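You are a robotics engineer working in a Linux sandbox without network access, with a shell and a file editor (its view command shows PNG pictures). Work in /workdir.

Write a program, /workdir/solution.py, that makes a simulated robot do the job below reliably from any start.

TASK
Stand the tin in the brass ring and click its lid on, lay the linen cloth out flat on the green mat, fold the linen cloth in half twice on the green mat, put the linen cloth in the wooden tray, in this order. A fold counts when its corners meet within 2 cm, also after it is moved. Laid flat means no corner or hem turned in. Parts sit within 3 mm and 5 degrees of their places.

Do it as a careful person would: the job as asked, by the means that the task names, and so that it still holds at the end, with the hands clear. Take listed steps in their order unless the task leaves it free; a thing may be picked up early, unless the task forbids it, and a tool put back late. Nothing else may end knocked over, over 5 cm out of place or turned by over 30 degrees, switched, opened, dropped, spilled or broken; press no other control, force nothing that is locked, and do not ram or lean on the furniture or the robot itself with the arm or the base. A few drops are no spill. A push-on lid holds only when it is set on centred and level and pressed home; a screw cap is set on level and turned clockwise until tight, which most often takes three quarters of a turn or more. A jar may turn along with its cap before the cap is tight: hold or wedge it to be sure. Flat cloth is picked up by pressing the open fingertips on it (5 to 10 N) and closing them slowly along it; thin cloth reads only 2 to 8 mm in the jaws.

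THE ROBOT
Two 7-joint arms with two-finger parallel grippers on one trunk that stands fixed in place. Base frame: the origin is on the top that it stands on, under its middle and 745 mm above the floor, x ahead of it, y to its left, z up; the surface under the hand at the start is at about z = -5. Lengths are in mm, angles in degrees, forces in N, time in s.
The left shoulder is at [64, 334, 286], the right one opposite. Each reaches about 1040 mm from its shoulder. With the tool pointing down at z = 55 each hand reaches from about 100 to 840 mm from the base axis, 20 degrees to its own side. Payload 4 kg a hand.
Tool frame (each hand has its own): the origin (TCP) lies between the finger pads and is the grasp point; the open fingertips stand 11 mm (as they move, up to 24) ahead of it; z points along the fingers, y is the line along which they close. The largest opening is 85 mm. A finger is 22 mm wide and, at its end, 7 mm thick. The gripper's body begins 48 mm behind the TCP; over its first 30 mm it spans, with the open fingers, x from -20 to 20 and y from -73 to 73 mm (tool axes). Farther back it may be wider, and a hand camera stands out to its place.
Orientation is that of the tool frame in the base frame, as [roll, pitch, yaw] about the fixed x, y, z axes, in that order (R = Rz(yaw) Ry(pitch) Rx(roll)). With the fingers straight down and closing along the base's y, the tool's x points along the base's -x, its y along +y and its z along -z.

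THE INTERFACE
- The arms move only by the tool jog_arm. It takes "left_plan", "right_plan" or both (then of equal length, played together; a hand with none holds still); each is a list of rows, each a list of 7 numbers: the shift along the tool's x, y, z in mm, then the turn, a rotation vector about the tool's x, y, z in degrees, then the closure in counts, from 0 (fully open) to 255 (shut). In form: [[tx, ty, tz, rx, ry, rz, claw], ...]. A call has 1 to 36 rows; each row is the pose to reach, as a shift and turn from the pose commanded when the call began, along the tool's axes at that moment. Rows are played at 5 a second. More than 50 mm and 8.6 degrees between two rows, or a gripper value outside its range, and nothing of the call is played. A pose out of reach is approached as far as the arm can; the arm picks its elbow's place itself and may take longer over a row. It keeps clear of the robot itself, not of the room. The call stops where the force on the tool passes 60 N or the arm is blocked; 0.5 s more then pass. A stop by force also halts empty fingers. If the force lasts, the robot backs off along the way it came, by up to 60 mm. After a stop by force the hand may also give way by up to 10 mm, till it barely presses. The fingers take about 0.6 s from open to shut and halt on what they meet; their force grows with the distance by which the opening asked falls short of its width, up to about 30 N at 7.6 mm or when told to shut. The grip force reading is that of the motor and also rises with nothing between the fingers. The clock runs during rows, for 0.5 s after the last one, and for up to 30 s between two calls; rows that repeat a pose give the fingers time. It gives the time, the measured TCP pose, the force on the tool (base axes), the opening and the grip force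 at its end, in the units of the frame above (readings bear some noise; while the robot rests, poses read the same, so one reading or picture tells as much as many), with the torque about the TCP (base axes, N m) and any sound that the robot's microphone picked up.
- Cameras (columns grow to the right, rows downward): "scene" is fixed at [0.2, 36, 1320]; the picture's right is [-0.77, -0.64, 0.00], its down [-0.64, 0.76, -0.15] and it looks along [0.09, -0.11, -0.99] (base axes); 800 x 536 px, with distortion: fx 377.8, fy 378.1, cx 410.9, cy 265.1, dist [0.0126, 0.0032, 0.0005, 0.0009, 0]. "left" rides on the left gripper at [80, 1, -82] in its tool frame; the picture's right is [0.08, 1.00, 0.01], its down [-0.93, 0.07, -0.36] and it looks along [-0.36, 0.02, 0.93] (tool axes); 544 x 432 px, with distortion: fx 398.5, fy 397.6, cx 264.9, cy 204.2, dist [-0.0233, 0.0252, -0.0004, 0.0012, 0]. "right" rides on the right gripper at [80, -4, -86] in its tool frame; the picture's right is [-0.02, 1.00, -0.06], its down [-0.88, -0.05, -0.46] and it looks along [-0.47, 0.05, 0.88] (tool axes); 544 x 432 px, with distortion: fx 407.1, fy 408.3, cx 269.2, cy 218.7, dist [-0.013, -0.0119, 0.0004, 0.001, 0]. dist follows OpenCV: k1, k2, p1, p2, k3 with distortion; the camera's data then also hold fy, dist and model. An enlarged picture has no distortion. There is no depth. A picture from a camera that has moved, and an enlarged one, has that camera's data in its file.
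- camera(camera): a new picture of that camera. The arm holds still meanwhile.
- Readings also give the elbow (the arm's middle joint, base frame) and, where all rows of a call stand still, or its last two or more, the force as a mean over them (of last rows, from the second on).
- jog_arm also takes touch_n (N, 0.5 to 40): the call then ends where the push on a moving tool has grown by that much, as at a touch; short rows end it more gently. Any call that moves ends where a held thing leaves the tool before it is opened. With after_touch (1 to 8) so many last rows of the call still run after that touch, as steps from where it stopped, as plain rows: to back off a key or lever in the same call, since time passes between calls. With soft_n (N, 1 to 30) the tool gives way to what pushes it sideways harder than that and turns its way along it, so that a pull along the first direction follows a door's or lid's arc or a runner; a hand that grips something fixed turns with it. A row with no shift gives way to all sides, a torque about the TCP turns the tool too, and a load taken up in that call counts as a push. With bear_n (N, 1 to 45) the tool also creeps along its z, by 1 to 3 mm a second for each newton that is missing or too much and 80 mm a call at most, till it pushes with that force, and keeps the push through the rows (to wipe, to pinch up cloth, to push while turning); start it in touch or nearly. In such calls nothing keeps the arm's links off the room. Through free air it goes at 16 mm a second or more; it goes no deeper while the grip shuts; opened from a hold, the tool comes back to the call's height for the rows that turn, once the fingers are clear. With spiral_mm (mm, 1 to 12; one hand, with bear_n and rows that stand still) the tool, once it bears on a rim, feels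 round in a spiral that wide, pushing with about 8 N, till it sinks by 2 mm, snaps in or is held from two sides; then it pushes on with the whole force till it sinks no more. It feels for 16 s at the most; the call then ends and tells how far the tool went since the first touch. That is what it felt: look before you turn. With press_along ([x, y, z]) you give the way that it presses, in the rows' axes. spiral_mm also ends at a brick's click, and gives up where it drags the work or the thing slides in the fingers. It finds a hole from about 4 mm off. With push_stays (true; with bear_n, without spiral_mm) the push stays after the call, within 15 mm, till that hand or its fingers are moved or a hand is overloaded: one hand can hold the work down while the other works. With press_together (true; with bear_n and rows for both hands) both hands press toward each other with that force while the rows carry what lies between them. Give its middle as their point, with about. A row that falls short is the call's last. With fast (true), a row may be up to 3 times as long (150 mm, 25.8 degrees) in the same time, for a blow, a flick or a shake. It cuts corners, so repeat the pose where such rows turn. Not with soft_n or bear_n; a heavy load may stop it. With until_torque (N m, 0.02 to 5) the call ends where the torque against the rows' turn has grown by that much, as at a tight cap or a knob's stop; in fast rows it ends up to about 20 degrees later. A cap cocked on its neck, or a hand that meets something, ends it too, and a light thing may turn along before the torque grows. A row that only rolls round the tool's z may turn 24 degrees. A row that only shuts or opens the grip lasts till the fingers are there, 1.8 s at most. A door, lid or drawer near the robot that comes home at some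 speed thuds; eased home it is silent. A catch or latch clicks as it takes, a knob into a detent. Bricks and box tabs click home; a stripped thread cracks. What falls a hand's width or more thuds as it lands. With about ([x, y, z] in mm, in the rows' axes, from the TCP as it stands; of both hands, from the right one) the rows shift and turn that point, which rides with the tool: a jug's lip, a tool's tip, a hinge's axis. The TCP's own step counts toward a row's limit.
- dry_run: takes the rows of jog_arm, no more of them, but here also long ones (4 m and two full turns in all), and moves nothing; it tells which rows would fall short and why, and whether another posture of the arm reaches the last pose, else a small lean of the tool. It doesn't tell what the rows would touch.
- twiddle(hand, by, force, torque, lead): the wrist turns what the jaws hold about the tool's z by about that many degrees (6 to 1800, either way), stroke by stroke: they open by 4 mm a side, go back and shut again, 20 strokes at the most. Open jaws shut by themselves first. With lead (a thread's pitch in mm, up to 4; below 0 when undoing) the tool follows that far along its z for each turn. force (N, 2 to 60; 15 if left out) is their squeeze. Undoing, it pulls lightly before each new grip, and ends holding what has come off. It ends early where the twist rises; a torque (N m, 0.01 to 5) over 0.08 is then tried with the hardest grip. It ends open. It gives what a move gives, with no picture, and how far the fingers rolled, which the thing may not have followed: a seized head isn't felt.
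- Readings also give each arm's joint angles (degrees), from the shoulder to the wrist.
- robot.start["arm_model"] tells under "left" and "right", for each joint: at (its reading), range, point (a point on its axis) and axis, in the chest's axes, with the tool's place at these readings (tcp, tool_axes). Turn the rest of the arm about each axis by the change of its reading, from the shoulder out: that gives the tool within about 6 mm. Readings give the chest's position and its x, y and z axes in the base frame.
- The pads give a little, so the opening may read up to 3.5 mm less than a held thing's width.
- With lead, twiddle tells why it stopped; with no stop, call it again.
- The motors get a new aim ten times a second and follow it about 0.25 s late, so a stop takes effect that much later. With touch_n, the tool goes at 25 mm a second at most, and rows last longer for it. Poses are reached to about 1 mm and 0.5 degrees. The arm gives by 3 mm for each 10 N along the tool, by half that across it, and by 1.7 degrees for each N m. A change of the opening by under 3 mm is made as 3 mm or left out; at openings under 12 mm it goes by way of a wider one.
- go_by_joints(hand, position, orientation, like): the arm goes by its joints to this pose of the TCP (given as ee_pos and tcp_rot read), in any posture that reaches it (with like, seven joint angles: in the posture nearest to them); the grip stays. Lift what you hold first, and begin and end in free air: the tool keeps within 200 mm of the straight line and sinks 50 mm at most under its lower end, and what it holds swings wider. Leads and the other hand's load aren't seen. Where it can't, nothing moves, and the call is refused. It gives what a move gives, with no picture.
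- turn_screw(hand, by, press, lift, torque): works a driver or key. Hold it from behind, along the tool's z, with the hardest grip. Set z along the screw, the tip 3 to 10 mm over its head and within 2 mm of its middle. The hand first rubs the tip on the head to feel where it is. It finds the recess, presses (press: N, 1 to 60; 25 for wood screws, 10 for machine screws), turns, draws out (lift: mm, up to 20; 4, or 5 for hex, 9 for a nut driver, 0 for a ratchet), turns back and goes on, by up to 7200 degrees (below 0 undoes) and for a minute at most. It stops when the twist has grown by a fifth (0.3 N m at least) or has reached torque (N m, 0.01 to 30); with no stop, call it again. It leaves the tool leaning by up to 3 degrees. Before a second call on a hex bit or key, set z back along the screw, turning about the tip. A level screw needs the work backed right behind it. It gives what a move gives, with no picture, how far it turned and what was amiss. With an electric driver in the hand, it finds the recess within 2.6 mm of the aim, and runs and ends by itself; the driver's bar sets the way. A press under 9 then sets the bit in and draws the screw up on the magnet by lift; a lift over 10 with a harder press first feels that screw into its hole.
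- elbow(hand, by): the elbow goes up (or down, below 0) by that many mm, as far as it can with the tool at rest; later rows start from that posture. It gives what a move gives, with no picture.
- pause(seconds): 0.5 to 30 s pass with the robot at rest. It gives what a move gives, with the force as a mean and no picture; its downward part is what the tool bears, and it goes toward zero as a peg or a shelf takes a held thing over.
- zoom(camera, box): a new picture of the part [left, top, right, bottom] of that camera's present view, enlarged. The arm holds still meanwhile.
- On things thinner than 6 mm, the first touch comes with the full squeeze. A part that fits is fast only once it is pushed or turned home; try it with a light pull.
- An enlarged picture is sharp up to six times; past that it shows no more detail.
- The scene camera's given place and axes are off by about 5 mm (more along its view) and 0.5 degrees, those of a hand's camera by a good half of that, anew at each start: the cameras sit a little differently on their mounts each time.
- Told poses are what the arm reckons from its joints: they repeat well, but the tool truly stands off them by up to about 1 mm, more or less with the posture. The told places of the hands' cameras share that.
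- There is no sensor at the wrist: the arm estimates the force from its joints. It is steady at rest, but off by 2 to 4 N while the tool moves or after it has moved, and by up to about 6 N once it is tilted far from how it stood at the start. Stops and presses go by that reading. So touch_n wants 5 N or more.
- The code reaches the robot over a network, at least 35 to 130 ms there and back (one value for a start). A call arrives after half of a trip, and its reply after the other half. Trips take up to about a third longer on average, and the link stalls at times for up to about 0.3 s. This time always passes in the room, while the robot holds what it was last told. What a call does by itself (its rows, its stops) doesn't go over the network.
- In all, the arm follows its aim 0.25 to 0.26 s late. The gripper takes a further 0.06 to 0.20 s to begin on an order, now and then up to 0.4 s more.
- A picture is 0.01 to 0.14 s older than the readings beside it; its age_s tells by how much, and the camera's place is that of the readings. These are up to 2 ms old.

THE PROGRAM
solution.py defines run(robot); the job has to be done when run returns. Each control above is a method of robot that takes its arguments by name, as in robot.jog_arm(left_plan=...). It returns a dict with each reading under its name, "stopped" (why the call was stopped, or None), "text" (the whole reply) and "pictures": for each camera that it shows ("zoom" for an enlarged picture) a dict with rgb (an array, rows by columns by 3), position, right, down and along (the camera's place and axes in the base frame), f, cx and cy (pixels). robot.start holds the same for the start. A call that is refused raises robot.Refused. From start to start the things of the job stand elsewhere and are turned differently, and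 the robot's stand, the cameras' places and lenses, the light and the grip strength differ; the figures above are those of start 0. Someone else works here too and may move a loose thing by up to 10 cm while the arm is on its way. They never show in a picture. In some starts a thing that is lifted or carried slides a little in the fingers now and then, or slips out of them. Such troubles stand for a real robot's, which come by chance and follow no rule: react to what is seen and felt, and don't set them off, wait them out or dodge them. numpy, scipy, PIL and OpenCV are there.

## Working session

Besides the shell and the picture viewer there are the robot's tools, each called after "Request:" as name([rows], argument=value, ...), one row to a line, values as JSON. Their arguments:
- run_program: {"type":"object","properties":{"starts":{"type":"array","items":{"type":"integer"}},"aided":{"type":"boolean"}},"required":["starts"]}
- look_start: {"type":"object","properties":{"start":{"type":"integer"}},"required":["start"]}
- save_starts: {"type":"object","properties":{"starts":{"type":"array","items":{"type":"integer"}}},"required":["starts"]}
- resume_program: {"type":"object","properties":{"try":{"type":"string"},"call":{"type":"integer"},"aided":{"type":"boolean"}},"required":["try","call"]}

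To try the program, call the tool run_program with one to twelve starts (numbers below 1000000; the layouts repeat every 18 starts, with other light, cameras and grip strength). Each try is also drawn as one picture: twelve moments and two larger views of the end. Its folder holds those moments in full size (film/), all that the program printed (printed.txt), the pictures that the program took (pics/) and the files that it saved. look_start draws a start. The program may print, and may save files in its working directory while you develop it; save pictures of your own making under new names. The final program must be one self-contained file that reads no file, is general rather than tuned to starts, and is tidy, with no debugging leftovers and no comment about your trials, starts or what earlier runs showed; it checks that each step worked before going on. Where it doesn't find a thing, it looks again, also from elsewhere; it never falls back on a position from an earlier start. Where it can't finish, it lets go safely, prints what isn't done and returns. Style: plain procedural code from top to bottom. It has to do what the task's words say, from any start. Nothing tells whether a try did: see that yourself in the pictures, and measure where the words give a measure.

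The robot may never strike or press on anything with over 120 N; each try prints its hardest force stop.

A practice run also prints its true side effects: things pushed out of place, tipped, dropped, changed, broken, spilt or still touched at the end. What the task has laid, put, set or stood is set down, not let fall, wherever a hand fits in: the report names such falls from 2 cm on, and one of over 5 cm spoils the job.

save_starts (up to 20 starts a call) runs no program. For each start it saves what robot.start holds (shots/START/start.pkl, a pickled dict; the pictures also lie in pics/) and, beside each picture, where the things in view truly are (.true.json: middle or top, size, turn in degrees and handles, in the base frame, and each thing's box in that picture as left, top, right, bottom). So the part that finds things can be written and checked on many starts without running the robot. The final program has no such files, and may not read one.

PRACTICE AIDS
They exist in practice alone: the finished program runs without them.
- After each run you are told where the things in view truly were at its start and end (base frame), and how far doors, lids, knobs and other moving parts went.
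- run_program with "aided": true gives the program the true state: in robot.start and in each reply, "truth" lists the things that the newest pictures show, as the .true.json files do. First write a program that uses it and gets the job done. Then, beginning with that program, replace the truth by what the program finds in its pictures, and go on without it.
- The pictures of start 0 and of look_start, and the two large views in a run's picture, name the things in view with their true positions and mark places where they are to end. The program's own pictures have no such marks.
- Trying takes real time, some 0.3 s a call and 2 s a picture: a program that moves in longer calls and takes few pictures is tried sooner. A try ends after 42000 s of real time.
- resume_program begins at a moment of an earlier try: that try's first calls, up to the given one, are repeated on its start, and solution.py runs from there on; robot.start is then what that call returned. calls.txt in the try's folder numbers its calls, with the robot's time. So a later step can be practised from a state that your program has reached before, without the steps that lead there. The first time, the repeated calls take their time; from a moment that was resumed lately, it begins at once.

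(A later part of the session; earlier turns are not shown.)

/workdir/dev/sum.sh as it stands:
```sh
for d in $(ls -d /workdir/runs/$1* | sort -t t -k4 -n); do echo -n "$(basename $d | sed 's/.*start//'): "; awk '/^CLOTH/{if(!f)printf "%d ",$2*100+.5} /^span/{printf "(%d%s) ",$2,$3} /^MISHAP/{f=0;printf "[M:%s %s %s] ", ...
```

Request:
run_program(starts=[284,285,286,287,288,289,295,296,299,300,301,292], aided=true)

```text
start 284: the program ran to its end; ended at 621 s after 245 calls; force stops 0; side effects: none; picture: runs/106_start284/film.png
truly, at the start (base frame, mm): wooden tray middle [628.0, -475.0, 7.0], turned 128.0 degrees; wax tin middle [608.0, -502.0, 17.0], turned 128.0 degrees; tin lid middle [560.0, -424.0, 7.0], turned 128.0 degrees; linen cloth middle [424.0, -641.0, 14.0], its own corners [[449.0, -617.0, -5.0], [435.0, -523.0, 13.0], [332.0, -717.0, -5.0], [484.0, -691.0, -5.0]], 27% lying open; green mat top [120.0, -165.0, -6.0], turned 129.0 degrees; wooden tray top [603.0, -443.0, 1.0], turned 128.0 degrees; letter i block middle [537.0, -673.0, 5.0], turned 84.0 degrees
truly, at the end (base frame, mm): wooden tray middle [629.0, -476.0, 7.0], turned 128.0 degrees; wax tin middle [684.0, -579.0, 17.0], turned 129.0 degrees; tin lid middle [684.0, -579.0, 30.0], turned 128.0 degrees; linen cloth middle [609.0, -437.0, 3.0], its own corners [[621.0, -326.0, 4.0], [617.0, -323.0, 3.0], [615.0, -325.0, 1.0], [623.0, -329.0, 5.0]], 26% lying open; green mat top [120.0, -165.0, -6.0], turned 129.0 degrees; wooden tray top [603.0, -443.0, 1.0], turned 128.0 degrees; letter i block middle [537.0, -673.0, 5.0], turned 84.0 degrees; wooden reglet middle [556.0, -779.0, 4.0], turned 129.0 degrees; spring quoin middle [439.0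, -847.0, 11.0], turned -180.0 degrees; metal furniture bar middle [533.0, -862.0, 5.0], turned 114.0 degrees; letter b block middle [673.0, -828.0, 6.0], turned 89.0 degrees

start 285: the program ran to its end; ended at 610 s after 245 calls; force stops 0; side effects: none; picture: runs/106_start285/film.png
truly, at the start (base frame, mm): wooden tray middle [689.0, -278.0, 6.0], turned 140.0 degrees; wax tin middle [674.0, -304.0, 15.0], turned 140.0 degrees; tin lid middle [615.0, -241.0, 6.0], turned 140.0 degrees; linen cloth middle [447.0, -466.0, 15.0], its own corners [[473.0, -452.0, -5.0], [467.0, -355.0, -5.0], [338.0, -500.0, -5.0], [482.0, -579.0, -5.0]], 28% lying open; green mat top [127.0, -68.0, -6.0], turned 138.0 degrees; wooden tray top [660.0, -252.0, 0.0], turned 140.0 degrees; letter i block middle [668.0, -490.0, 6.0], turned 109.0 degrees; wooden reglet middle [663.0, -578.0, 5.0], turned 124.0 degrees; star block middle [744.0, -535.0, 5.0], turned 113.0 degrees; spring quoin middle [591.0, -729.0, 10.0], turned 157.0 degrees; metal furniture bar middle [678.0, -705.0, 4.0], turned 110.0 degrees
truly, at the end (base frame, mm): wooden tray middle [690.0, -278.0, 6.0], turned 140.0 degrees; tin lid middle [759.0, -363.0, 27.0], turned 139.0 degrees; linen cloth middle [662.0, -243.0, 2.0], its own corners [[656.0, -131.0, 3.0], [659.0, -135.0, 2.0], [653.0, -130.0, 1.0], [657.0, -134.0, 4.0]], 26% lying open; green mat top [127.0, -68.0, -6.0], turned 138.0 degrees; wooden tray top [660.0, -252.0, 0.0], turned 140.0 degrees; letter i block middle [668.0, -490.0, 6.0], turned 109.0 degrees; wooden reglet middle [663.0, -578.0, 5.0], turned 124.0 degrees; star block middle [744.0, -535.0, 5.0], turned 113.0 degrees; spring quoin middle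 [591.0, -729.0, 10.0], turned 157.0 degrees; metal furniture bar middle [678.0, -705.0, 4.0], turned 110.0 degrees; letter b block middle [824.0, -578.0, 5.0], turned 149.0 degrees

start 286: the program ran to its end; ended at 2038 s after 755 calls; force stops 0; side effects: none; picture: runs/106_start286/film.png
truly, at the start (base frame, mm): wooden tray middle [658.0, -556.0, 3.0], turned 125.0 degrees; wax tin middle [636.0, -577.0, 12.0], turned 125.0 degrees; tin lid middle [595.0, -501.0, 3.0], turned 125.0 degrees; linen cloth middle [443.0, -681.0, 11.0], its own corners [[457.0, -765.0, -7.0], [475.0, -554.0, -9.0], [439.0, -618.0, -9.0], [463.0, -734.0, -9.0]], 25% lying open; green mat top [127.0, -156.0, -9.0], turned 125.0 degrees; wooden tray top [636.0, -524.0, -3.0], turned 125.0 degrees; letter i block middle [528.0, -686.0, 2.0], turned 136.0 degrees; star block middle [592.0, -784.0, 3.0], turned 109.0 degrees; wooden reglet middle [553.0, -828.0, 0.0], turned 112.0 degrees; letter b block middle [661.0, -817.0, 2.0], turned 145.0 degrees; metal furniture bar middle [493.0, -852.0, 1.0], turned 120.0 degrees; spring quoin middle [408.0, -848.0, 8.0], turned 72.0 degrees
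truly, at the end (base frame, mm): wooden tray middle [658.0, -556.0, 3.0], turned 125.0 degrees; wax tin middle [703.0, -657.0, 12.0], turned 125.0 degrees; tin lid middle [703.0, -657.0, 24.0], turned 154.0 degrees; linen cloth middle [641.0, -517.0, 0.0], its own corners [[668.0, -407.0, -1.0], [666.0, -407.0, 6.0], [671.0, -414.0, 3.0], [661.0, -407.0, -3.0]], 26% lying open; green mat top [127.0, -156.0, -9.0], turned 125.0 degrees; wooden tray top [636.0, -524.0, -3.0], turned 125.0 degrees; letter i block middle [528.0, -684.0, 2.0], turned 131.0 degrees; star block middle [592.0, -784.0, 3.0], turned 109.0 degrees; wooden reglet middle [553.0, -828.0, 0.0], turned 112.0 degrees; spring quoin middle [408.0, -848.0, 8.0], turned 72.0 degrees; metal furniture bar middle [493.0, -852.0, 1.0], turned 120.0 degrees; letter b block middle [661.0, -817.0, 2.0], turned 145.0 degrees

start 287: the program ran to its end; ended at 2483 s after 926 calls; force stops 0; side effects: none; picture: runs/106_start287/film.png
truly, at the start (base frame, mm): wooden tray middle [558.0, -339.0, 8.0], turned 97.0 degrees; wax tin middle [530.0, -347.0, 16.0], turned 97.0 degrees; tin lid middle [529.0, -266.0, 8.0], turned 97.0 degrees; linen cloth middle [250.0, -366.0, 13.0], its own corners [[288.0, -373.0, -3.0], [365.0, -292.0, 9.0], [125.0, -330.0, -3.0], [171.0, -448.0, -3.0]], 29% lying open; wooden tray top [553.0, -303.0, 2.0], turned 97.0 degrees; star block middle [501.0, -634.0, 8.0], turned 142.0 degrees; letter i block middle [409.0, -547.0, 8.0], turned 110.0 degrees; wooden reglet middle [385.0, -665.0, 6.0], turned 86.0 degrees; letter b block middle [437.0, -705.0, 7.0], turned 108.0 degrees; metal furniture bar middle [311.0, -607.0, 6.0], turned 95.0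 degrees; spring quoin middle [230.0, -630.0, 12.0], turned 75.0 degrees; type chase middle [454.0, -876.0, 7.0], turned 91.0 degrees
truly, at the end (base frame, mm): wooden tray middle [558.0, -339.0, 8.0], turned 97.0 degrees; wax tin middle [552.0, -444.0, 16.0], turned 97.0 degrees; tin lid middle [552.0, -444.0, 27.0], turned 98.0 degrees; linen cloth middle [475.0, -19.0, 1.0], its own corners [[468.0, 158.0, 29.0], [564.0, -153.0, 19.0], [394.0, -218.0, 4.0], [328.0, 75.0, 32.0]], 61% lying open; green mat top [240.0, 153.0, -4.0], turned 102.0 degrees; wooden tray top [553.0, -303.0, 2.0], turned 97.0 degrees

start 288: the program ran to its end; ended at 768 s after 302 calls; force stops 0; side effects: none; picture: runs/106_start288/film.png
truly, at the start (base frame, mm): wooden tray middle [666.0, -292.0, 7.0], turned 144.0 degrees; wax tin middle [653.0, -318.0, 16.0], turned 144.0 degrees; tin lid middle [590.0, -261.0, 7.0], turned 144.0 degrees; linen cloth middle [444.0, -433.0, 14.0], its own corners [[457.0, -403.0, -5.0], [445.0, -303.0, 8.0], [365.0, -499.0, -5.0], [478.0, -511.0, -5.0]], 28% lying open; wooden tray top [635.0, -269.0, 1.0], turned 144.0 degrees; spring quoin middle [606.0, -728.0, 12.0], turned 87.0 degrees; letter i block middle [655.0, -537.0, 6.0], turned 164.0 degrees; wooden reglet middle [666.0, -614.0, 6.0], turned 139.0 degrees; metal furniture bar middle [660.0, -664.0, 6.0], turned 141.0 degrees; star block middle [728.0, -530.0, 6.0], turned 172.0 degrees
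truly, at the end (base frame, mm): wooden tray middle [667.0, -292.0, 7.0], turned 144.0 degrees; wax tin middle [741.0, -370.0, 16.0], turned 144.0 degrees; tin lid middle [741.0, -370.0, 27.0], turned 145.0 degrees; linen cloth middle [641.0, -261.0, 4.0], its own corners [[621.0, -150.0, 3.0], [625.0, -154.0, 7.0], [618.0, -154.0, 1.0], [619.0, -151.0, 2.0]], 26% lying open; green mat top [101.0, -75.0, -5.0], turned 139.0 degrees; wooden tray top [636.0, -269.0, 1.0], turned 144.0 degrees; letter i block middle [655.0, -537.0, 6.0], turned 164.0 degrees; wooden reglet middle [666.0, -614.0, 6.0], turned 139.0 degrees; star block middle [728.0, -530.0, 6.0], turned 172.0 degrees; metal furniture bar middle [660.0, -664.0, 6.0], turned 141.0 degrees; spring quoin middle [606.0, -728.0, 12.0], turned 87.0 degrees; letter b block middle [808.0, -588.0, 6.0], turned 155.0 degrees

start 289: the program ran to its end; ended at 1012 s after 390 calls; force stops 0; side effects: none; picture: runs/106_start289/film.png
truly, at the start (base frame, mm): wooden tray middle [588.0, -295.0, 5.0], turned 134.0 degrees; wax tin middle [569.0, -322.0, 15.0], turned 134.0 degrees; tin lid middle [515.0, -250.0, 5.0], turned 134.0 degrees; linen cloth middle [436.0, -510.0, 15.0], its own corners [[452.0, -484.0, -7.0], [451.0, -386.0, -3.0], [346.0, -565.0, -7.0], [467.0, -601.0, 3.0]], 27% lying open; wooden tray top [559.0, -265.0, -1.0], turned 134.0 degrees; letter i block middle [555.0, -537.0, 4.0], turned 110.0 degrees; metal furniture bar middle [499.0, -657.0, 3.0], turned 127.0 degrees; spring quoin middle [434.0, -676.0, 10.0], turned 157.0 degrees; wooden reglet middle [590.0, -638.0, 3.0], turned 151.0 degrees; star block middle [653.0, -540.0, 3.0], turned 112.0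 degrees; letter b block middle [705.0, -620.0, 4.0], turned 158.0 degrees
truly, at the end (base frame, mm): wooden tray middle [588.0, -295.0, 5.0], turned 134.0 degrees; wax tin middle [653.0, -393.0, 15.0], turned 137.0 degrees; tin lid middle [653.0, -393.0, 27.0], turned 129.0 degrees; linen cloth middle [571.0, -258.0, 2.0], its own corners [[568.0, -150.0, 4.0], [568.0, -146.0, -1.0], [566.0, -143.0, 0.0], [567.0, -145.0, 1.0]], 26% lying open; wooden tray top [560.0, -266.0, -1.0], turned 134.0 degrees; letter i block middle [555.0, -537.0, 4.0], turned 110.0 degrees; metal furniture bar middle [499.0, -657.0, 3.0], turned 127.0 degrees; star block middle [653.0, -540.0, 3.0], turned 112.0 degrees; wooden reglet middle [590.0, -638.0, 3.0], turned 151.0 degrees; spring quoin middle [434.0, -676.0, 10.0], turned 157.0 degrees; letter b block middle [705.0, -620.0, 4.0], turned 158.0 degrees; type chase middle [703.0, -791.0, 5.0], turned 146.0 degrees

start 295: the program ran to its end; ended at 2165 s after 778 calls; force stops 0; side effects: none; picture: runs/106_start295/film.png
truly, at the start (base frame, mm): wooden tray middle [578.0, -338.0, 10.0], turned 135.0 degrees; wax tin middle [560.0, -363.0, 19.0], turned 135.0 degrees; tin lid middle [508.0, -296.0, 10.0], turned 135.0 degrees; linen cloth middle [355.0, -462.0, 21.0], its own corners [[385.0, -455.0, -1.0], [392.0, -357.0, -1.0], [260.0, -506.0, -1.0], [355.0, -572.0, -1.0]], 27% lying open; green mat top [57.0, -70.0, -2.0], turned 132.0 degrees; wooden tray top [551.0, -311.0, 4.0], turned 135.0 degrees; metal furniture bar middle [500.0, -695.0, 8.0], turned 121.0 degrees; spring quoin middle [438.0, -757.0, 16.0], turned 88.0 degrees; wooden reglet middle [560.0, -661.0, 8.0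], turned 144.0 degrees; letter i block middle [577.0, -566.0, 9.0], turned 169.0 degrees; star block middle [604.0, -628.0, 9.0], turned 132.0 degrees; letter b block middle [674.0, -620.0, 10.0], turned 157.0 degrees
truly, at the end (base frame, mm): wooden tray middle [578.0, -338.0, 10.0], turned 135.0 degrees; tin lid middle [639.0, -429.0, 31.0], turned 134.0 degrees; linen cloth middle [549.0, -308.0, 8.0], its own corners [[563.0, -204.0, 14.0], [562.0, -194.0, 5.0], [559.0, -196.0, 6.0], [556.0, -196.0, 6.0]], 26% lying open; green mat top [57.0, -70.0, -2.0], turned 132.0 degrees; wooden tray top [551.0, -311.0, 4.0], turned 135.0 degrees; letter i block middle [577.0, -566.0, 9.0], turned 169.0 degrees; star block middle [604.0, -628.0, 9.0], turned 132.0 degrees; wooden reglet middle [560.0, -661.0, 8.0], turned 144.0 degrees; metal furniture bar middle [500.0, -695.0, 8.0], turned 121.0 degrees; letter b block middle [674.0, -620.0, 10.0], turned 157.0 degrees; spring quoin middle [438.0, -757.0, 16.0], turned 88.0 degrees

start 296: the program ran to its end; ended at 1322 s after 484 calls; force stops 0; side effects: none; picture: runs/106_start296/film.png
truly, at the start (base frame, mm): wooden tray middle [542.0, -462.0, 7.0], turned 127.0 degrees; wax tin middle [521.0, -484.0, 16.0], turned 127.0 degrees; tin lid middle [478.0, -411.0, 7.0], turned 127.0 degrees; linen cloth middle [301.0, -586.0, 16.0], its own corners [[329.0, -569.0, -4.0], [347.0, -467.0, 3.0], [199.0, -608.0, -4.0], [257.0, -715.0, -4.0]], 31% lying open; green mat top [81.0, -131.0, -5.0], turned 123.0 degrees; wooden tray top [518.0, -432.0, 2.0], turned 127.0 degrees; letter i block middle [512.0, -685.0, 6.0], turned 83.0 degrees; star block middle [597.0, -746.0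, 8.0], turned 101.0 degrees; wooden reglet middle [528.0, -824.0, 6.0], turned 87.0 degrees; spring quoin middle [370.0, -851.0, 12.0], turned 109.0 degrees; metal furniture bar middle [440.0, -854.0, 5.0], turned 121.0 degrees; letter b block middle [624.0, -810.0, 7.0], turned 102.0 degrees
truly, at the end (base frame, mm): wooden tray middle [542.0, -462.0, 7.0], turned 127.0 degrees; wax tin middle [592.0, -560.0, 16.0], turned 127.0 degrees; tin lid middle [592.0, -560.0, 28.0], turned 118.0 degrees; linen cloth middle [527.0, -425.0, 3.0], its own corners [[540.0, -313.0, 5.0], [544.0, -321.0, 10.0], [544.0, -314.0, 2.0], [550.0, -316.0, 5.0]], 26% lying open; green mat top [81.0, -131.0, -5.0], turned 123.0 degrees; wooden tray top [519.0, -432.0, 2.0], turned 127.0 degrees; letter i block middle [512.0, -685.0, 6.0], turned 83.0 degrees; star block middle [597.0, -746.0, 8.0], turned 101.0 degrees; wooden reglet middle [528.0, -824.0, 6.0], turned 87.0 degrees; metal furniture bar middle [440.0, -854.0, 5.0], turned 121.0 degrees; letter b block middle [624.0, -810.0, 7.0], turned 102.0 degrees; spring quoin middle [370.0, -851.0, 12.0], turned 109.0 degrees

start 299: the program ran to its end; ended at 1125 s after 426 calls; force stops 0; side effects: none; picture: runs/106_start299/film.png
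truly, at the start (base frame, mm): wooden tray middle [605.0, -405.0, 3.0], turned 131.0 degrees; wax tin middle [586.0, -428.0, 12.0], turned 131.0 degrees; tin lid middle [538.0, -357.0, 3.0], turned 131.0 degrees; linen cloth middle [376.0, -547.0, 8.0], its own corners [[408.0, -547.0, -9.0], [447.0, -437.0, 0.0], [305.0, -570.0, -3.0], [379.0, -665.0, -9.0]], 31% lying open; green mat top [97.0, -93.0, -9.0], turned 128.0 degrees; wooden tray top [580.0, -376.0, -3.0], turned 131.0 degrees; wooden reglet middle [525.0, -688.0, 0.0], turned 121.0 degrees; letter i block middle [541.0, -580.0, 2.0], turned 148.0 degrees; metal furniture bar middle [530.0, -787.0, 1.0], turned 120.0 degrees; spring quoin middle [431.0, -842.0, 7.0], turned 146.0 degrees; star block middle [640.0, -689.0, 3.0], turned 164.0 degrees; letter b block middle [651.0, -768.0, 3.0], turned 152.0 degrees
truly, at the end (base frame, mm): wooden tray middle [607.0, -407.0, 3.0], turned 130.0 degrees; wax tin middle [662.0, -502.0, 12.0], turned 131.0 degrees; tin lid middle [662.0, -502.0, 23.0], turned 131.0 degrees; linen cloth middle [588.0, -372.0, -1.0], its own corners [[598.0, -260.0, 1.0], [594.0, -261.0, -2.0], [599.0, -262.0, 3.0], [595.0, -258.0, 2.0]], 26% lying open; green mat top [97.0, -93.0, -9.0], turned 128.0 degrees; wooden tray top [582.0, -378.0, -3.0], turned 130.0 degrees; letter i block middle [541.0, -580.0, 2.0], turned 148.0 degrees; wooden reglet middle [525.0, -688.0, 0.0], turned 121.0 degrees; star block middle [640.0, -689.0, 3.0], turned 164.0 degrees; metal furniture bar middle [530.0, -787.0, 1.0], turned 120.0 degrees; letter b block middle [651.0, -768.0, 3.0], turned 152.0 degrees; spring quoin middle [431.0, -842.0, 7.0], turned 146.0 degrees

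start 300: the program ran to its end; ended at 1115 s after 400 calls; force stops 0; side effects: none; picture: runs/106_start300/film.png
truly, at the start (base frame, mm): wooden tray middle [540.0, -444.0, 5.0], turned 124.0 degrees; wax tin middle [518.0, -465.0, 14.0], turned 124.0 degrees; tin lid middle [478.0, -388.0, 5.0], turned 124.0 degrees; linen cloth middle [331.0, -637.0, 13.0], its own corners [[353.0, -601.0, -6.0], [351.0, -508.0, 10.0], [254.0, -707.0, 6.0], [360.0, -739.0, -6.0]], 28% lying open; green mat top [35.0, -116.0, -7.0], turned 128.0 degrees; wooden tray top [518.0, -412.0, -1.0], turned 124.0 degrees; letter i block middle [470.0, -654.0, 5.0], turned 130.0 degrees; metal furniture bar middle [431.0, -726.0, 3.0], turned 118.0 degrees; star block middle [573.0, -693.0, 6.0], turned 163.0 degrees; wooden reglet middle [504.0, -770.0, 3.0], turned 115.0 degrees; letter b block middle [584.0, -816.0, 5.0], turned 138.0 degrees; spring quoin middle [419.0, -870.0, 10.0], turned 138.0 degrees
truly, at the end (base frame, mm): wooden tray middle [540.0, -444.0, 5.0], turned 124.0 degrees; wax tin middle [585.0, -544.0, 14.0], turned 124.0 degrees; tin lid middle [585.0, -544.0, 26.0], turned 124.0 degrees; linen cloth middle [526.0, -400.0, 1.0], its own corners [[555.0, -291.0, 1.0], [549.0, -289.0, 4.0], [546.0, -296.0, 4.0], [553.0, -290.0, 0.0]], 26% lying open; green mat top [35.0, -116.0, -7.0], turned 128.0 degrees; wooden tray top [518.0, -412.0, -1.0], turned 124.0 degrees; letter i block middle [470.0, -654.0, 5.0], turned 130.0 degrees; star block middle [573.0, -693.0, 6.0], turned 163.0 degrees; metal furniture bar middle [431.0, -726.0, 3.0], turned 118.0 degrees; wooden reglet middle [504.0, -770.0, 3.0], turned 115.0 degrees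; letter b block middle [584.0, -816.0, 5.0], turned 138.0 degrees

start 301: the program ran to its end; ended at 2316 s after 872 calls; force stops 0; side effects: linen is still touched; picture: runs/106_start301/film.png
truly, at the start (base frame, mm): wooden tray middle [533.0, -450.0, 11.0], turned 120.0 degrees; wax tin middle [508.0, -470.0, 21.0], turned 120.0 degrees; tin lid middle [472.0, -388.0, 11.0], turned 120.0 degrees; linen cloth middle [267.0, -613.0, 18.0], its own corners [[292.0, -585.0, -1.0], [297.0, -495.0, 13.0], [195.0, -688.0, -1.0], [305.0, -673.0, -1.0]], 26% lying open; green mat top [61.0, -109.0, -1.0], turned 123.0 degrees; wooden tray top [512.0, -415.0, 5.0], turned 120.0 degrees; letter i block middle [490.0, -692.0, 10.0], turned 132.0 degrees; wooden reglet middle [451.0, -752.0, 8.0], turned 112.0 degrees; star block middle [572.0, -707.0, 10.0], turned 111.0 degrees
truly, at the end (base frame, mm): wooden tray middle [533.0, -450.0, 11.0], turned 120.0 degrees; wax tin middle [572.0, -559.0, 21.0], turned 120.0 degrees; tin lid middle [572.0, -559.0, 33.0], turned 120.0 degrees; linen cloth middle [284.0, -178.0, 3.0], its own corners [[315.0, 39.0, 0.0], [78.0, -123.0, -1.0], [253.0, -393.0, -1.0], [493.0, -233.0, -1.0]], 84% lying open; green mat top [61.0, -109.0, -1.0], turned 123.0 degrees

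start 292: the program ran to its end; ended at 765 s after 302 calls; force stops 0; side effects: none; picture: runs/106_start292/film.png
truly, at the start (base frame, mm): wooden tray middle [644.0, -445.0, 6.0], turned 128.0 degrees; wax tin middle [623.0, -469.0, 16.0], turned 128.0 degrees; tin lid middle [576.0, -392.0, 6.0], turned 128.0 degrees; linen cloth middle [450.0, -635.0, 16.0], its own corners [[475.0, -615.0, -6.0], [486.0, -520.0, 1.0], [343.0, -680.0, -6.0], [489.0, -713.0, -6.0]], 25% lying open; green mat top [128.0, -130.0, -6.0], turned 129.0 degrees; wooden tray top [619.0, -413.0, 0.0], turned 128.0 degrees; letter i block middle [558.0, -634.0, 5.0], turned 102.0 degrees; metal furniture bar middle [517.0, -777.0, 4.0], turned 118.0 degrees; star block middle [663.0, -690.0, 4.0], turned 137.0 degrees
truly, at the end (base frame, mm): wooden tray middle [644.0, -445.0, 6.0], turned 128.0 degrees; tin lid middle [699.0, -548.0, 28.0], turned 128.0 degrees; linen cloth middle [629.0, -407.0, 4.0], its own corners [[634.0, -294.0, 3.0], [636.0, -293.0, 4.0], [639.0, -295.0, 5.0], [641.0, -300.0, 6.0]], 25% lying open; green mat top [128.0, -130.0, -6.0], turned 129.0 degrees; wooden tray top [619.0, -413.0, 0.0], turned 128.0 degrees; letter i block middle [558.0, -634.0, 5.0], turned 102.0 degrees; star block middle [663.0, -690.0, 4.0], turned 137.0 degrees; metal furniture bar middle [517.0, -777.0, 4.0], turned 118.0 degrees; wooden reglet middle [627.0, -799.0, 4.0], turned 130.0 degrees; spring quoin middle [460.0, -862.0, 10.0], turned 130.0 degrees; letter b block middle [720.0, -819.0, 5.0], turned 104.0 degrees
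```

```bash
cd /workdir; sh dev/sum.sh 106 | sed 's/{stripes [^}]*}//g' | cut -c1-1700; python3 dev/t62.py 106
```

```text
284: tin lid  27 F 36 (219g) 71 (301O) 79 PB 99 s100 {forced 0} FOLD1 {[-1 -3] w2 b3 G9}  {slid 0} {slid -2} FOLD2 {[-3 -3 1 3] w2 b4 G9} {stands 0.53 G9} {low 1.43}  {[1 0] w2 b4 G12} TRAY {[-5 1 1 -3] w2 b3 G10} {stands 0.67 G10}  t=621 rt=1227
285: tin lid  28 F 37 (259g) 66 (304O) 79 PB 98 {forced 20} FOLD1 {[-2 -0] w2 b3 G9}  {push [-16.8 -13.3]} {[-1 -1] w2 b3 G9}  {slid -0.5} {slid -2} FOLD2 {[-1 2 1 3] w2 b3 G9} {stands 1.34 G9} {low 4.38}  {[1 -1] w2 b3 G7} TRAY {[-4 -2 0 -3] w3 b2 G8} {stands 0 G8}  t=610 rt=1350
286: tin lid lid  25 F 29 (317g) 66 (304O) 66 (308O) 60 PB 92 s92 s93 s{caught 76} 91 s92 s93 s94 s93 (308I) 99 s98 s98 s98 s98 s96 s96 q97 q96 (305I) 95 s95 s94 s94 s96 q96 {forced 20} FOLD1 {[-4 1] w4 b2 G15}  {push [-17.4 -15.8]} {[-3 1] w4 b1 G14}  {slid -2.5} {slid 2.5} FOLD2 {[3 1 7 6] w2 b4 G19} {stands 3.27 G19} {low 7.57}  [M:top corner up] 26 (156g) 88 (268g) 81 (301O) 77 PB 95 s95 s94 s96 s95 s95 s96 s95 q99 q96 {forced 0} FOLD1 {[2 2] w4 b3 G14}  {slid -1} {slid 0} FOLD2 {[0 0 1 6] w2 b4 G16} {stands 3.38 G16} {low 7.7}  {[3 -1] w3 b2 G19} OOR OOR TRAY {[-1 0 -1 -3] w3 b2 G14} {stands 2.83 G14}  t=2038 rt=4014
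287: tin lid  29 F 33 (191g) 39 [M:fingers got cloth] 40 (325g) 66 (302O) 72 PB 90 s92 s91 s91 s93 s{caught 42} 92 s92 s92 s91 q94 q95 (305I) 94 s95 s95 s95 s95 s95 s95 (296I) 97 s96 s96 q98 [M:fingers got cloth] 94 s95 {forced 0} FOLD1 {[-2 2] w8 b7 G31}  [M:top layer short] 49 PI 49 (305O) 43 (310g) 61 (306O) 72 PB 87 s87 s86 s85 s{caught 31} 86 (310I) 77 (308O) 71 PB 87 s86 s86 s85 (312I) 78 (313O) 70 PB 86 s86 s85 s83 SH 41 (302g) 50 (312O) 61 [M:fingers got cloth] << RuntimeError('dev time limit')>> <<RuntimeError: dev time limit>> t=2482 rt=4801
288: tin lid  28 F 30 (318g) 38 (302g) 76 (311I) 76 (305O) 79 PB 99 q99 {forced 20} FOLD1 {[-1 -2] w2 b4 G10}  {push [-17.1 -14.9]} {[-1 -3] w2 b3 G7}  {slid -8.5} {slid -2.5} FOLD2 {[-1 1 2 4] w2 b3 G11} {stands 1.91 G11} {low 6.74}  {[3 -1] w1 b3 G12} TRAY {[-4 -2 -2 -3] w2 b3 G9} {stands 0.11 G9}  t=768 rt=1694
289: tin SLIP tin lid  27 F 34 (249g) 43 (268g) 64 (282I) 94 s94 PI 64 (288I) 96 s96 s97 s98 (307I) 99 s99 s! ! ! s99 {forced -14} FOLD1 {[-2 -1] w3 b1 G12}  {push [15 14.3]} {[-3 -1] w2 b1 G19}  {slid -6.5} {slid -9} FOLD2 {[0 -2 2 2] w2 b4 G8} {stands 6.28 G8} {low 13.64}  {[2 1] w2 b4 G7} TRAY {[-4 0 -1 -4] w3 b3 G8} {stands 5.6 G8}  t=1012 rt=2093
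292: tin lid  25 F 51 (303O) 69 (313O) 72 PB 94 s95 s95 s95 s93 s93 q95 {forced 0} FOLD1 {[-6 -8] w10 b1 G7}  {slid -4} {slid -0.5} FOLD2 {[-2 -3 -1 6] w4 b6 G13} {stands 3.21 G13} {low 7.93}  {[0 -1] w2 b5 G16} TRAY {[-3 -1 -3 2] w3 b5 G10} {stands 0.86 G10}  t=764 rt=1437
295: tin lid  27 F 33 (229g) 46 (294g) 47 (319g) 35 (300g) 30 (266g) 35 SH 29 (245g) 63 (298I) 60 [M:fingers got cloth] 61 (160g) 67 (307I) 94 s94 PB 96 s94 s! ! ! s94 s{caught 63} 94 s95 s95 s95 (309I) 98 s98 s97 s97 s96 q97 q97 (310I) 98 s98 s97 s! ! ! s98 s98 s98 (290O) 82 PB 98 s98 s98 s98 (309O) 82 PB 98 s98 s98 s! ! ! q98 {forced -14} FOLD1 {[-3 -2] w3 b4 G17}  {push [17.1 13.7]} {[-4 -2] w1 b3 G23}  {slid -4.5} {slid -5} FOLD2 {[3 -2 -2 1] w3 b4 G15} {stands 0.1 G15} {low 4.08}  {[-1 3] w3 b2 G18} TRAY {[-3 -1 -2 -1] w3 b3 G13} {stands 0.23 G13}  t=2165 rt=4586
296: tin lid  31 F 32 F 33 [M:fingers got cloth] 33 (183g) 63 (306g) 87 (308O) 81 PB 100 s100 s100 q100 [M:fingers got cloth] 93 s96 s98 s98 s99 (308I) 96 (310I) 96 s{caught 80} 96 s97 s98 s98 q99 {forced -14} FOLD1 {[-4 1] w3 b3 G8}  {push [14.7 14.5]} {[-5 0] w3 b3 G8}  {slid -4} {slid -1} OOR FOLD2 {[0 -2 -0 0] w2 b3 G10} {stands 2.21 G10} {low 4.59}  {[0 -0] w2 b3 G13} TRAY {[-3 -1 -6 -3] w3 b4 G11} {stands 1.23 G11}  t=1321 rt=2724
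299: tin spiral lid  31 F 36 (316g) 44 (252g) 69 (257g) 70 (272g) 68 (272g) 74 (274g) 79 (275I) 77 (270g) 68 (299O) 79 PB 95 s97 s97 s97 q98 {forced -14} FOLD1 {[-1 1] w3 b3 G7}  {push [12.1 15.2]} {[-3 2] w2 b2 G9}  {slid -9} {slid -11} FOLD2 {[0 -1 0 2] w1 b4 G8} {stands 2.04 G8} {low 3.95}  {[1 -1] w1 b4 G14} TRAY {[-3 -1 -0 -2] w2 b3 G7} {stands 2.72 G7}  t=1125 rt=2587
300: tin lid  28 F 33 (196g) 56 (214g) 61 (212g) 60 (303g) 54 (275g) 58 (282I) 67 (290g) 68 (279O) 76 PB 97 s98 s98 PB 99 q100 {forced 0} FOLD1 {[1 -5] w3 b5 G5}  {slid -3} {slid -1.5} FOLD2 {[0 -5 -2 -1] w5 b3 G10} {stands 0 G10} {low 1.73}  {[-1 -1] w2 b3 G13} TRAY {[-1 -3 -5 -3] w2 b4 G11} {stands 0 G11}  t=1115 rt=2604
301: tin lid  26 F 28 (186g) 25 [M:cloth slipped hand] 29 (265g) 34 (229g) 26 (241g) 34 (180g) 41 (239g) 33 (285g) 63 (286I) 66 (301I) 66 (294g) 88 s88 s89 s{caught 5} 90 s90 s90 s91 s92 s91 (318O) 78 PB 93 s91 s93 s92 s92 s92 s{caught 65} 92 s92 s92 (285g) 75 (309O) 78 PB 95 s95 s95 s93 s93 s94 s94 s94 (302I) 96 s{caught 6} 95 s94 (316I) 95 s! ! ! s95 s95 s93 s95 s93 {forced 0} << RuntimeError('dev time limit')>> <<RuntimeError: dev time limit>> t=2315 rt=4800
284 100 sl  6 R[5 2 8] F[-5 1 0] G1=9 | [7 6 4] G2=9 | [9 4 4] GT=10 
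285  98 sl  8 R[2 9 1] F[4 3 1] G1=9 | [17 335 12] G2=9 | [8 1 3] GT=8 
286  96 sl 14 R[4 0 9] F[2 15 3] G1=15 | [5 331 28] G2=14 or stands up
286  96 sl 10 R[13 6 2] F[4 1 8] G1=14 | [13 12 9] G2=16 | [11 6 9] GT=14 
287  95 sl  8 R[-9 -18 2] F[27 -15 3] G1=31  falls short
288  99 sl  3 R[4 0 6] F[2 10 4] G1=10 | [16 333 15] G2=7 | [7 5 6] GT=9 
289  99 sl  3 R[5 2 1] F[1 -3 12] G1=12 | [21 335 19] G2=19 | [7 3 5] GT=8 
292  95 sl  9 R[7 3 0] F[7 0 2] G1=7 | [9 10 6] G2=13 | [9 4 3] GT=10 
295  98 sl 17 R[1 5 2] F[-6 1 16] G1=17 | [23 337 22] G2=23 | [11 6 9] GT=13 
296  99 sl  5 R[4 6 4] F[2 2 1] G1=8 | [21 339 16] G2=8 | [9 8 8] GT=11 
299  98 sl  5 R[4 3 5] F[1 0 6] G1=7 | [20 337 12] G2=9 | [5 4 5] GT=7 
300 100 sl -1 R[3 4 0] F[1 1 1] G1=5 | [9 7 3] G2=10 | [5 10 4] GT=11 
```

```bash
cd /workdir/dev; cat cl_view.py; grep -n -E "^(CLOTH|span|smooth|pull|MISHAP|FOLD|  snap|shake|square)" ../runs/106_start287/log.txt | awk '/snap/{n=$3;next} /CLOTH/{printf "\n%s: %s ",n,$2;next} {sub(/^[0-9]*:/,"");printf "%s ",substr($0,1,30)}' | tr '\n' ';' | cut -c1-4000
```

```text
import os; os.environ['QUIET']='1'
from lib import *
# usage: cl_view.py 'pattern[@lo:hi],...' cols [lo:hi per run] [half]; env TAGS, EDGE=1 draws found outline, ALL=1 keeps repeated looks
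pat,cols=sys.argv[1],int(sys.argv[2]); half=float(sys.argv[4]) if len(sys.argv)>4 else 270
W=int(os.environ.get('WIDE',1600))//cols; ims=[];lab=[]
for p in pat.split(','):
  p,_,rng=p.partition('@'); sl=slice(*[int(x) if x else None for x in (rng or (sys.argv[3] if len(sys.argv)>3 else ':')).split(':')])
  for r in sorted(glob.glob('/workdir/runs/'+p),key=lambda r:(r.split('_start')[0],int(r.split('start')[1]))):
    fs=[]; last=None
    for f in sorted(glob.glob(r+'/snap*.pkl'),key=lambda f:int(f.split('snap')[1][:-4])):
        d=pickle.load(open(f,'rb'))
        if d['tag'] in os.environ.get('TAGS','cloth').split(','):
            if last is not None and d['call']-last<=3 and not os.environ.get('ALL'): fs.pop()
            fs.append(f); last=d['call']
    for f in fs[sl]:
        d=load(f); pic=d['pic']; t=np.linspace(-half,half,2*W)
        c=S['bay'][0] if d['tag']=='bay' else spot(S['work'],-170 if half>190 else -half+25)
        G=c+t[None,:,None]*-S['u']+t[:,None,None]*-S['v']
        col,seen=sample(pic,G,S['z0']); im=cv2.resize(np.uint8(np.clip(np.exp(col)-8,0,255))[...,::-1]*seen[...,None],(W,W),interpolation=cv2.INTER_AREA)
        px=lambda p:(int(W/2-(p-c)@S['u']*W/2/half),int(W/2-(p-c)@S['v']*W/2/half))
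        T=truth('linen cloth')
        for k,p in enumerate(T['own_corners'] if T else []):
            cv2.circle(im,px(shadow(pic,p,S['z0'])),3,[(0,0,255),(0,140,255),(255,0,255),(255,0,0)][k],1)
        if os.environ.get('EDGE'):
            cl=find_cloth(pic,spot(S['work'],-175))
            if cl:
                for p,h in zip(cl['edge'][::2],cl['hidden'][::2]): cv2.circle(im,px(p),0,(0,0,255) if h else (0,0,0),1)
        cv2.putText(im,d['label']+(' %.0f'%(100*T['lies_open']) if T else ''),(2,12),0,.42,(0,0,255),1)
        ims.append(im)
montage(ims,cols,'/workdir/out/m1.png')
;22: 0.29 ;24: 0.33 pulls [0.1, 1.2, 1.9, 1.1, 0.1 span 191.05 g ;25: 0.39 MISHAP the fingers got no clot ;26: 0.4 pulls [-1.7, 1.5, 2.0, 0.3, 0. span 325.01 g ;28: 0.66 pulls [0.8, 2.8, 3.6, 4.6, 13. span 302.52 O ;29: 0.72 pull back [129, -204] [-155, - ;31: 0.9 smooth [165, -359] [-156, -352 ;33: 0.92 smooth [184, -354] [182, -36] ;35: 0.91 smooth [184, -38] [-143, -41] ;37: 0.91 smooth [194, -42] [176, -371] ;39: 0.93 smooth [-143, -41] [-151, -358 ;41: 0.92 smooth [-163, -335] [161, -354 ;43: 0.92 smooth [-180, -327] [-134, -9] ;45: 0.92 smooth [-141, -15] [187, -38] ;47: 0.91 square 17.7 ;49: 0.94 square 9.11 ;51: 0.95 pulls [-0.8, 0.4, 1.6, 5.6] span 305.79 I ;53: 0.94 smooth [173, -353] [-167, -353 ;55: 0.95 smooth [176, -353] [166, -19] ;57: 0.95 smooth [-164, -26] [-165, -353 ;59: 0.95 smooth [-168, -342] [165, -351 ;61: 0.95 smooth [171, -22] [164, -354] ;63: 0.95 smooth [-174, -337] [-162, -10 ;65: 0.95 pulls [-2.3, -1.6, 2.9] span 296.81 I ;67: 0.97 smooth [164, -26] [-163, -24] ;69: 0.96 smooth [-170, -354] [-160, -22 ;71: 0.96 square 6.7 ;73: 0.98 MISHAP the fingers got no clot ;75: 0.94 smooth [-164, -355] [-164, -25 ;77: 0.95 FOLD1 ;78: 0.49 MISHAP the top layer of the cl ;79: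 0.49 pull in [-12, -31] [-143, -31] ;80: 0.49 pulls [-0.1, 2.8, 2.9, 8.2] span 305.22 O ;81: 0.43 pulls [-0.6, 1.3, 1.3, 5.7] span 310.66 g ;83: 0.61 pulls [-2.2, -0.0, 1.1, 3.7, 9 span 306.93 O ;84: 0.72 pull back [155, -198] [-152, - ;86: 0.87 smooth [-166, -52] [-171, -348 ;88: 0.87 smooth [-172, -344] [-165, -45 ;90: 0.86 smooth [171, -64] [166, -352] ;92: 0.85 smooth [170, -347] [167, -49] ;94: 0.86 pulls [-1.5, 1.3, 3.9, 13.1] span 310.51 I ;95: 0.77 pulls [-0.7, 0.6, 2.3, 10.8] span 308.96 O ;96: 0.71 pull back [155, -195] [-155, - ;98: 0.87 smooth [-163, -53] [-172, -345 ;100: 0.86 smooth [168, -356] [180, -64] ;102: 0.86 smooth [-173, -337] [-154, -52 ;104: 0.85 pulls [1.7, -0.1, 0.7, 5.5] span 312.25 I ;105: 0.78 pulls [-1.4, 0.5, 2.6, 11.0] span 313.88 O ;106: 0.7 pull back [153, -196] [-150, - ;108: 0.86 smooth [-163, -52] [-169, -340 ;110: 0.86 smooth [164, -356] [184, -65] ;112: 0.85 smooth [-174, -329] [-152, -45 ;114: 0.83 shake right [485.1, 122.1, 18. ;115: 0.41 pulls [-0.7, 1.7, 2.1, 0.3, 0. span 302.84 g ;117: 0.5 pulls [1.0, 2.7, 1.0, 2.8, 10. span 312.48 O ;118: 0.61 MISHAP the fingers got no clot 
```

```bash
cd /workdir/dev; WIDE=1920 python3 cl_view.py '106_start287@6:60:2' 6; cp ../out/m1.png ../out/m2.png;  WIDE=1920 python3 cl_view.py '106_start301@0:70:2' 6
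```

```text
(no output)
```

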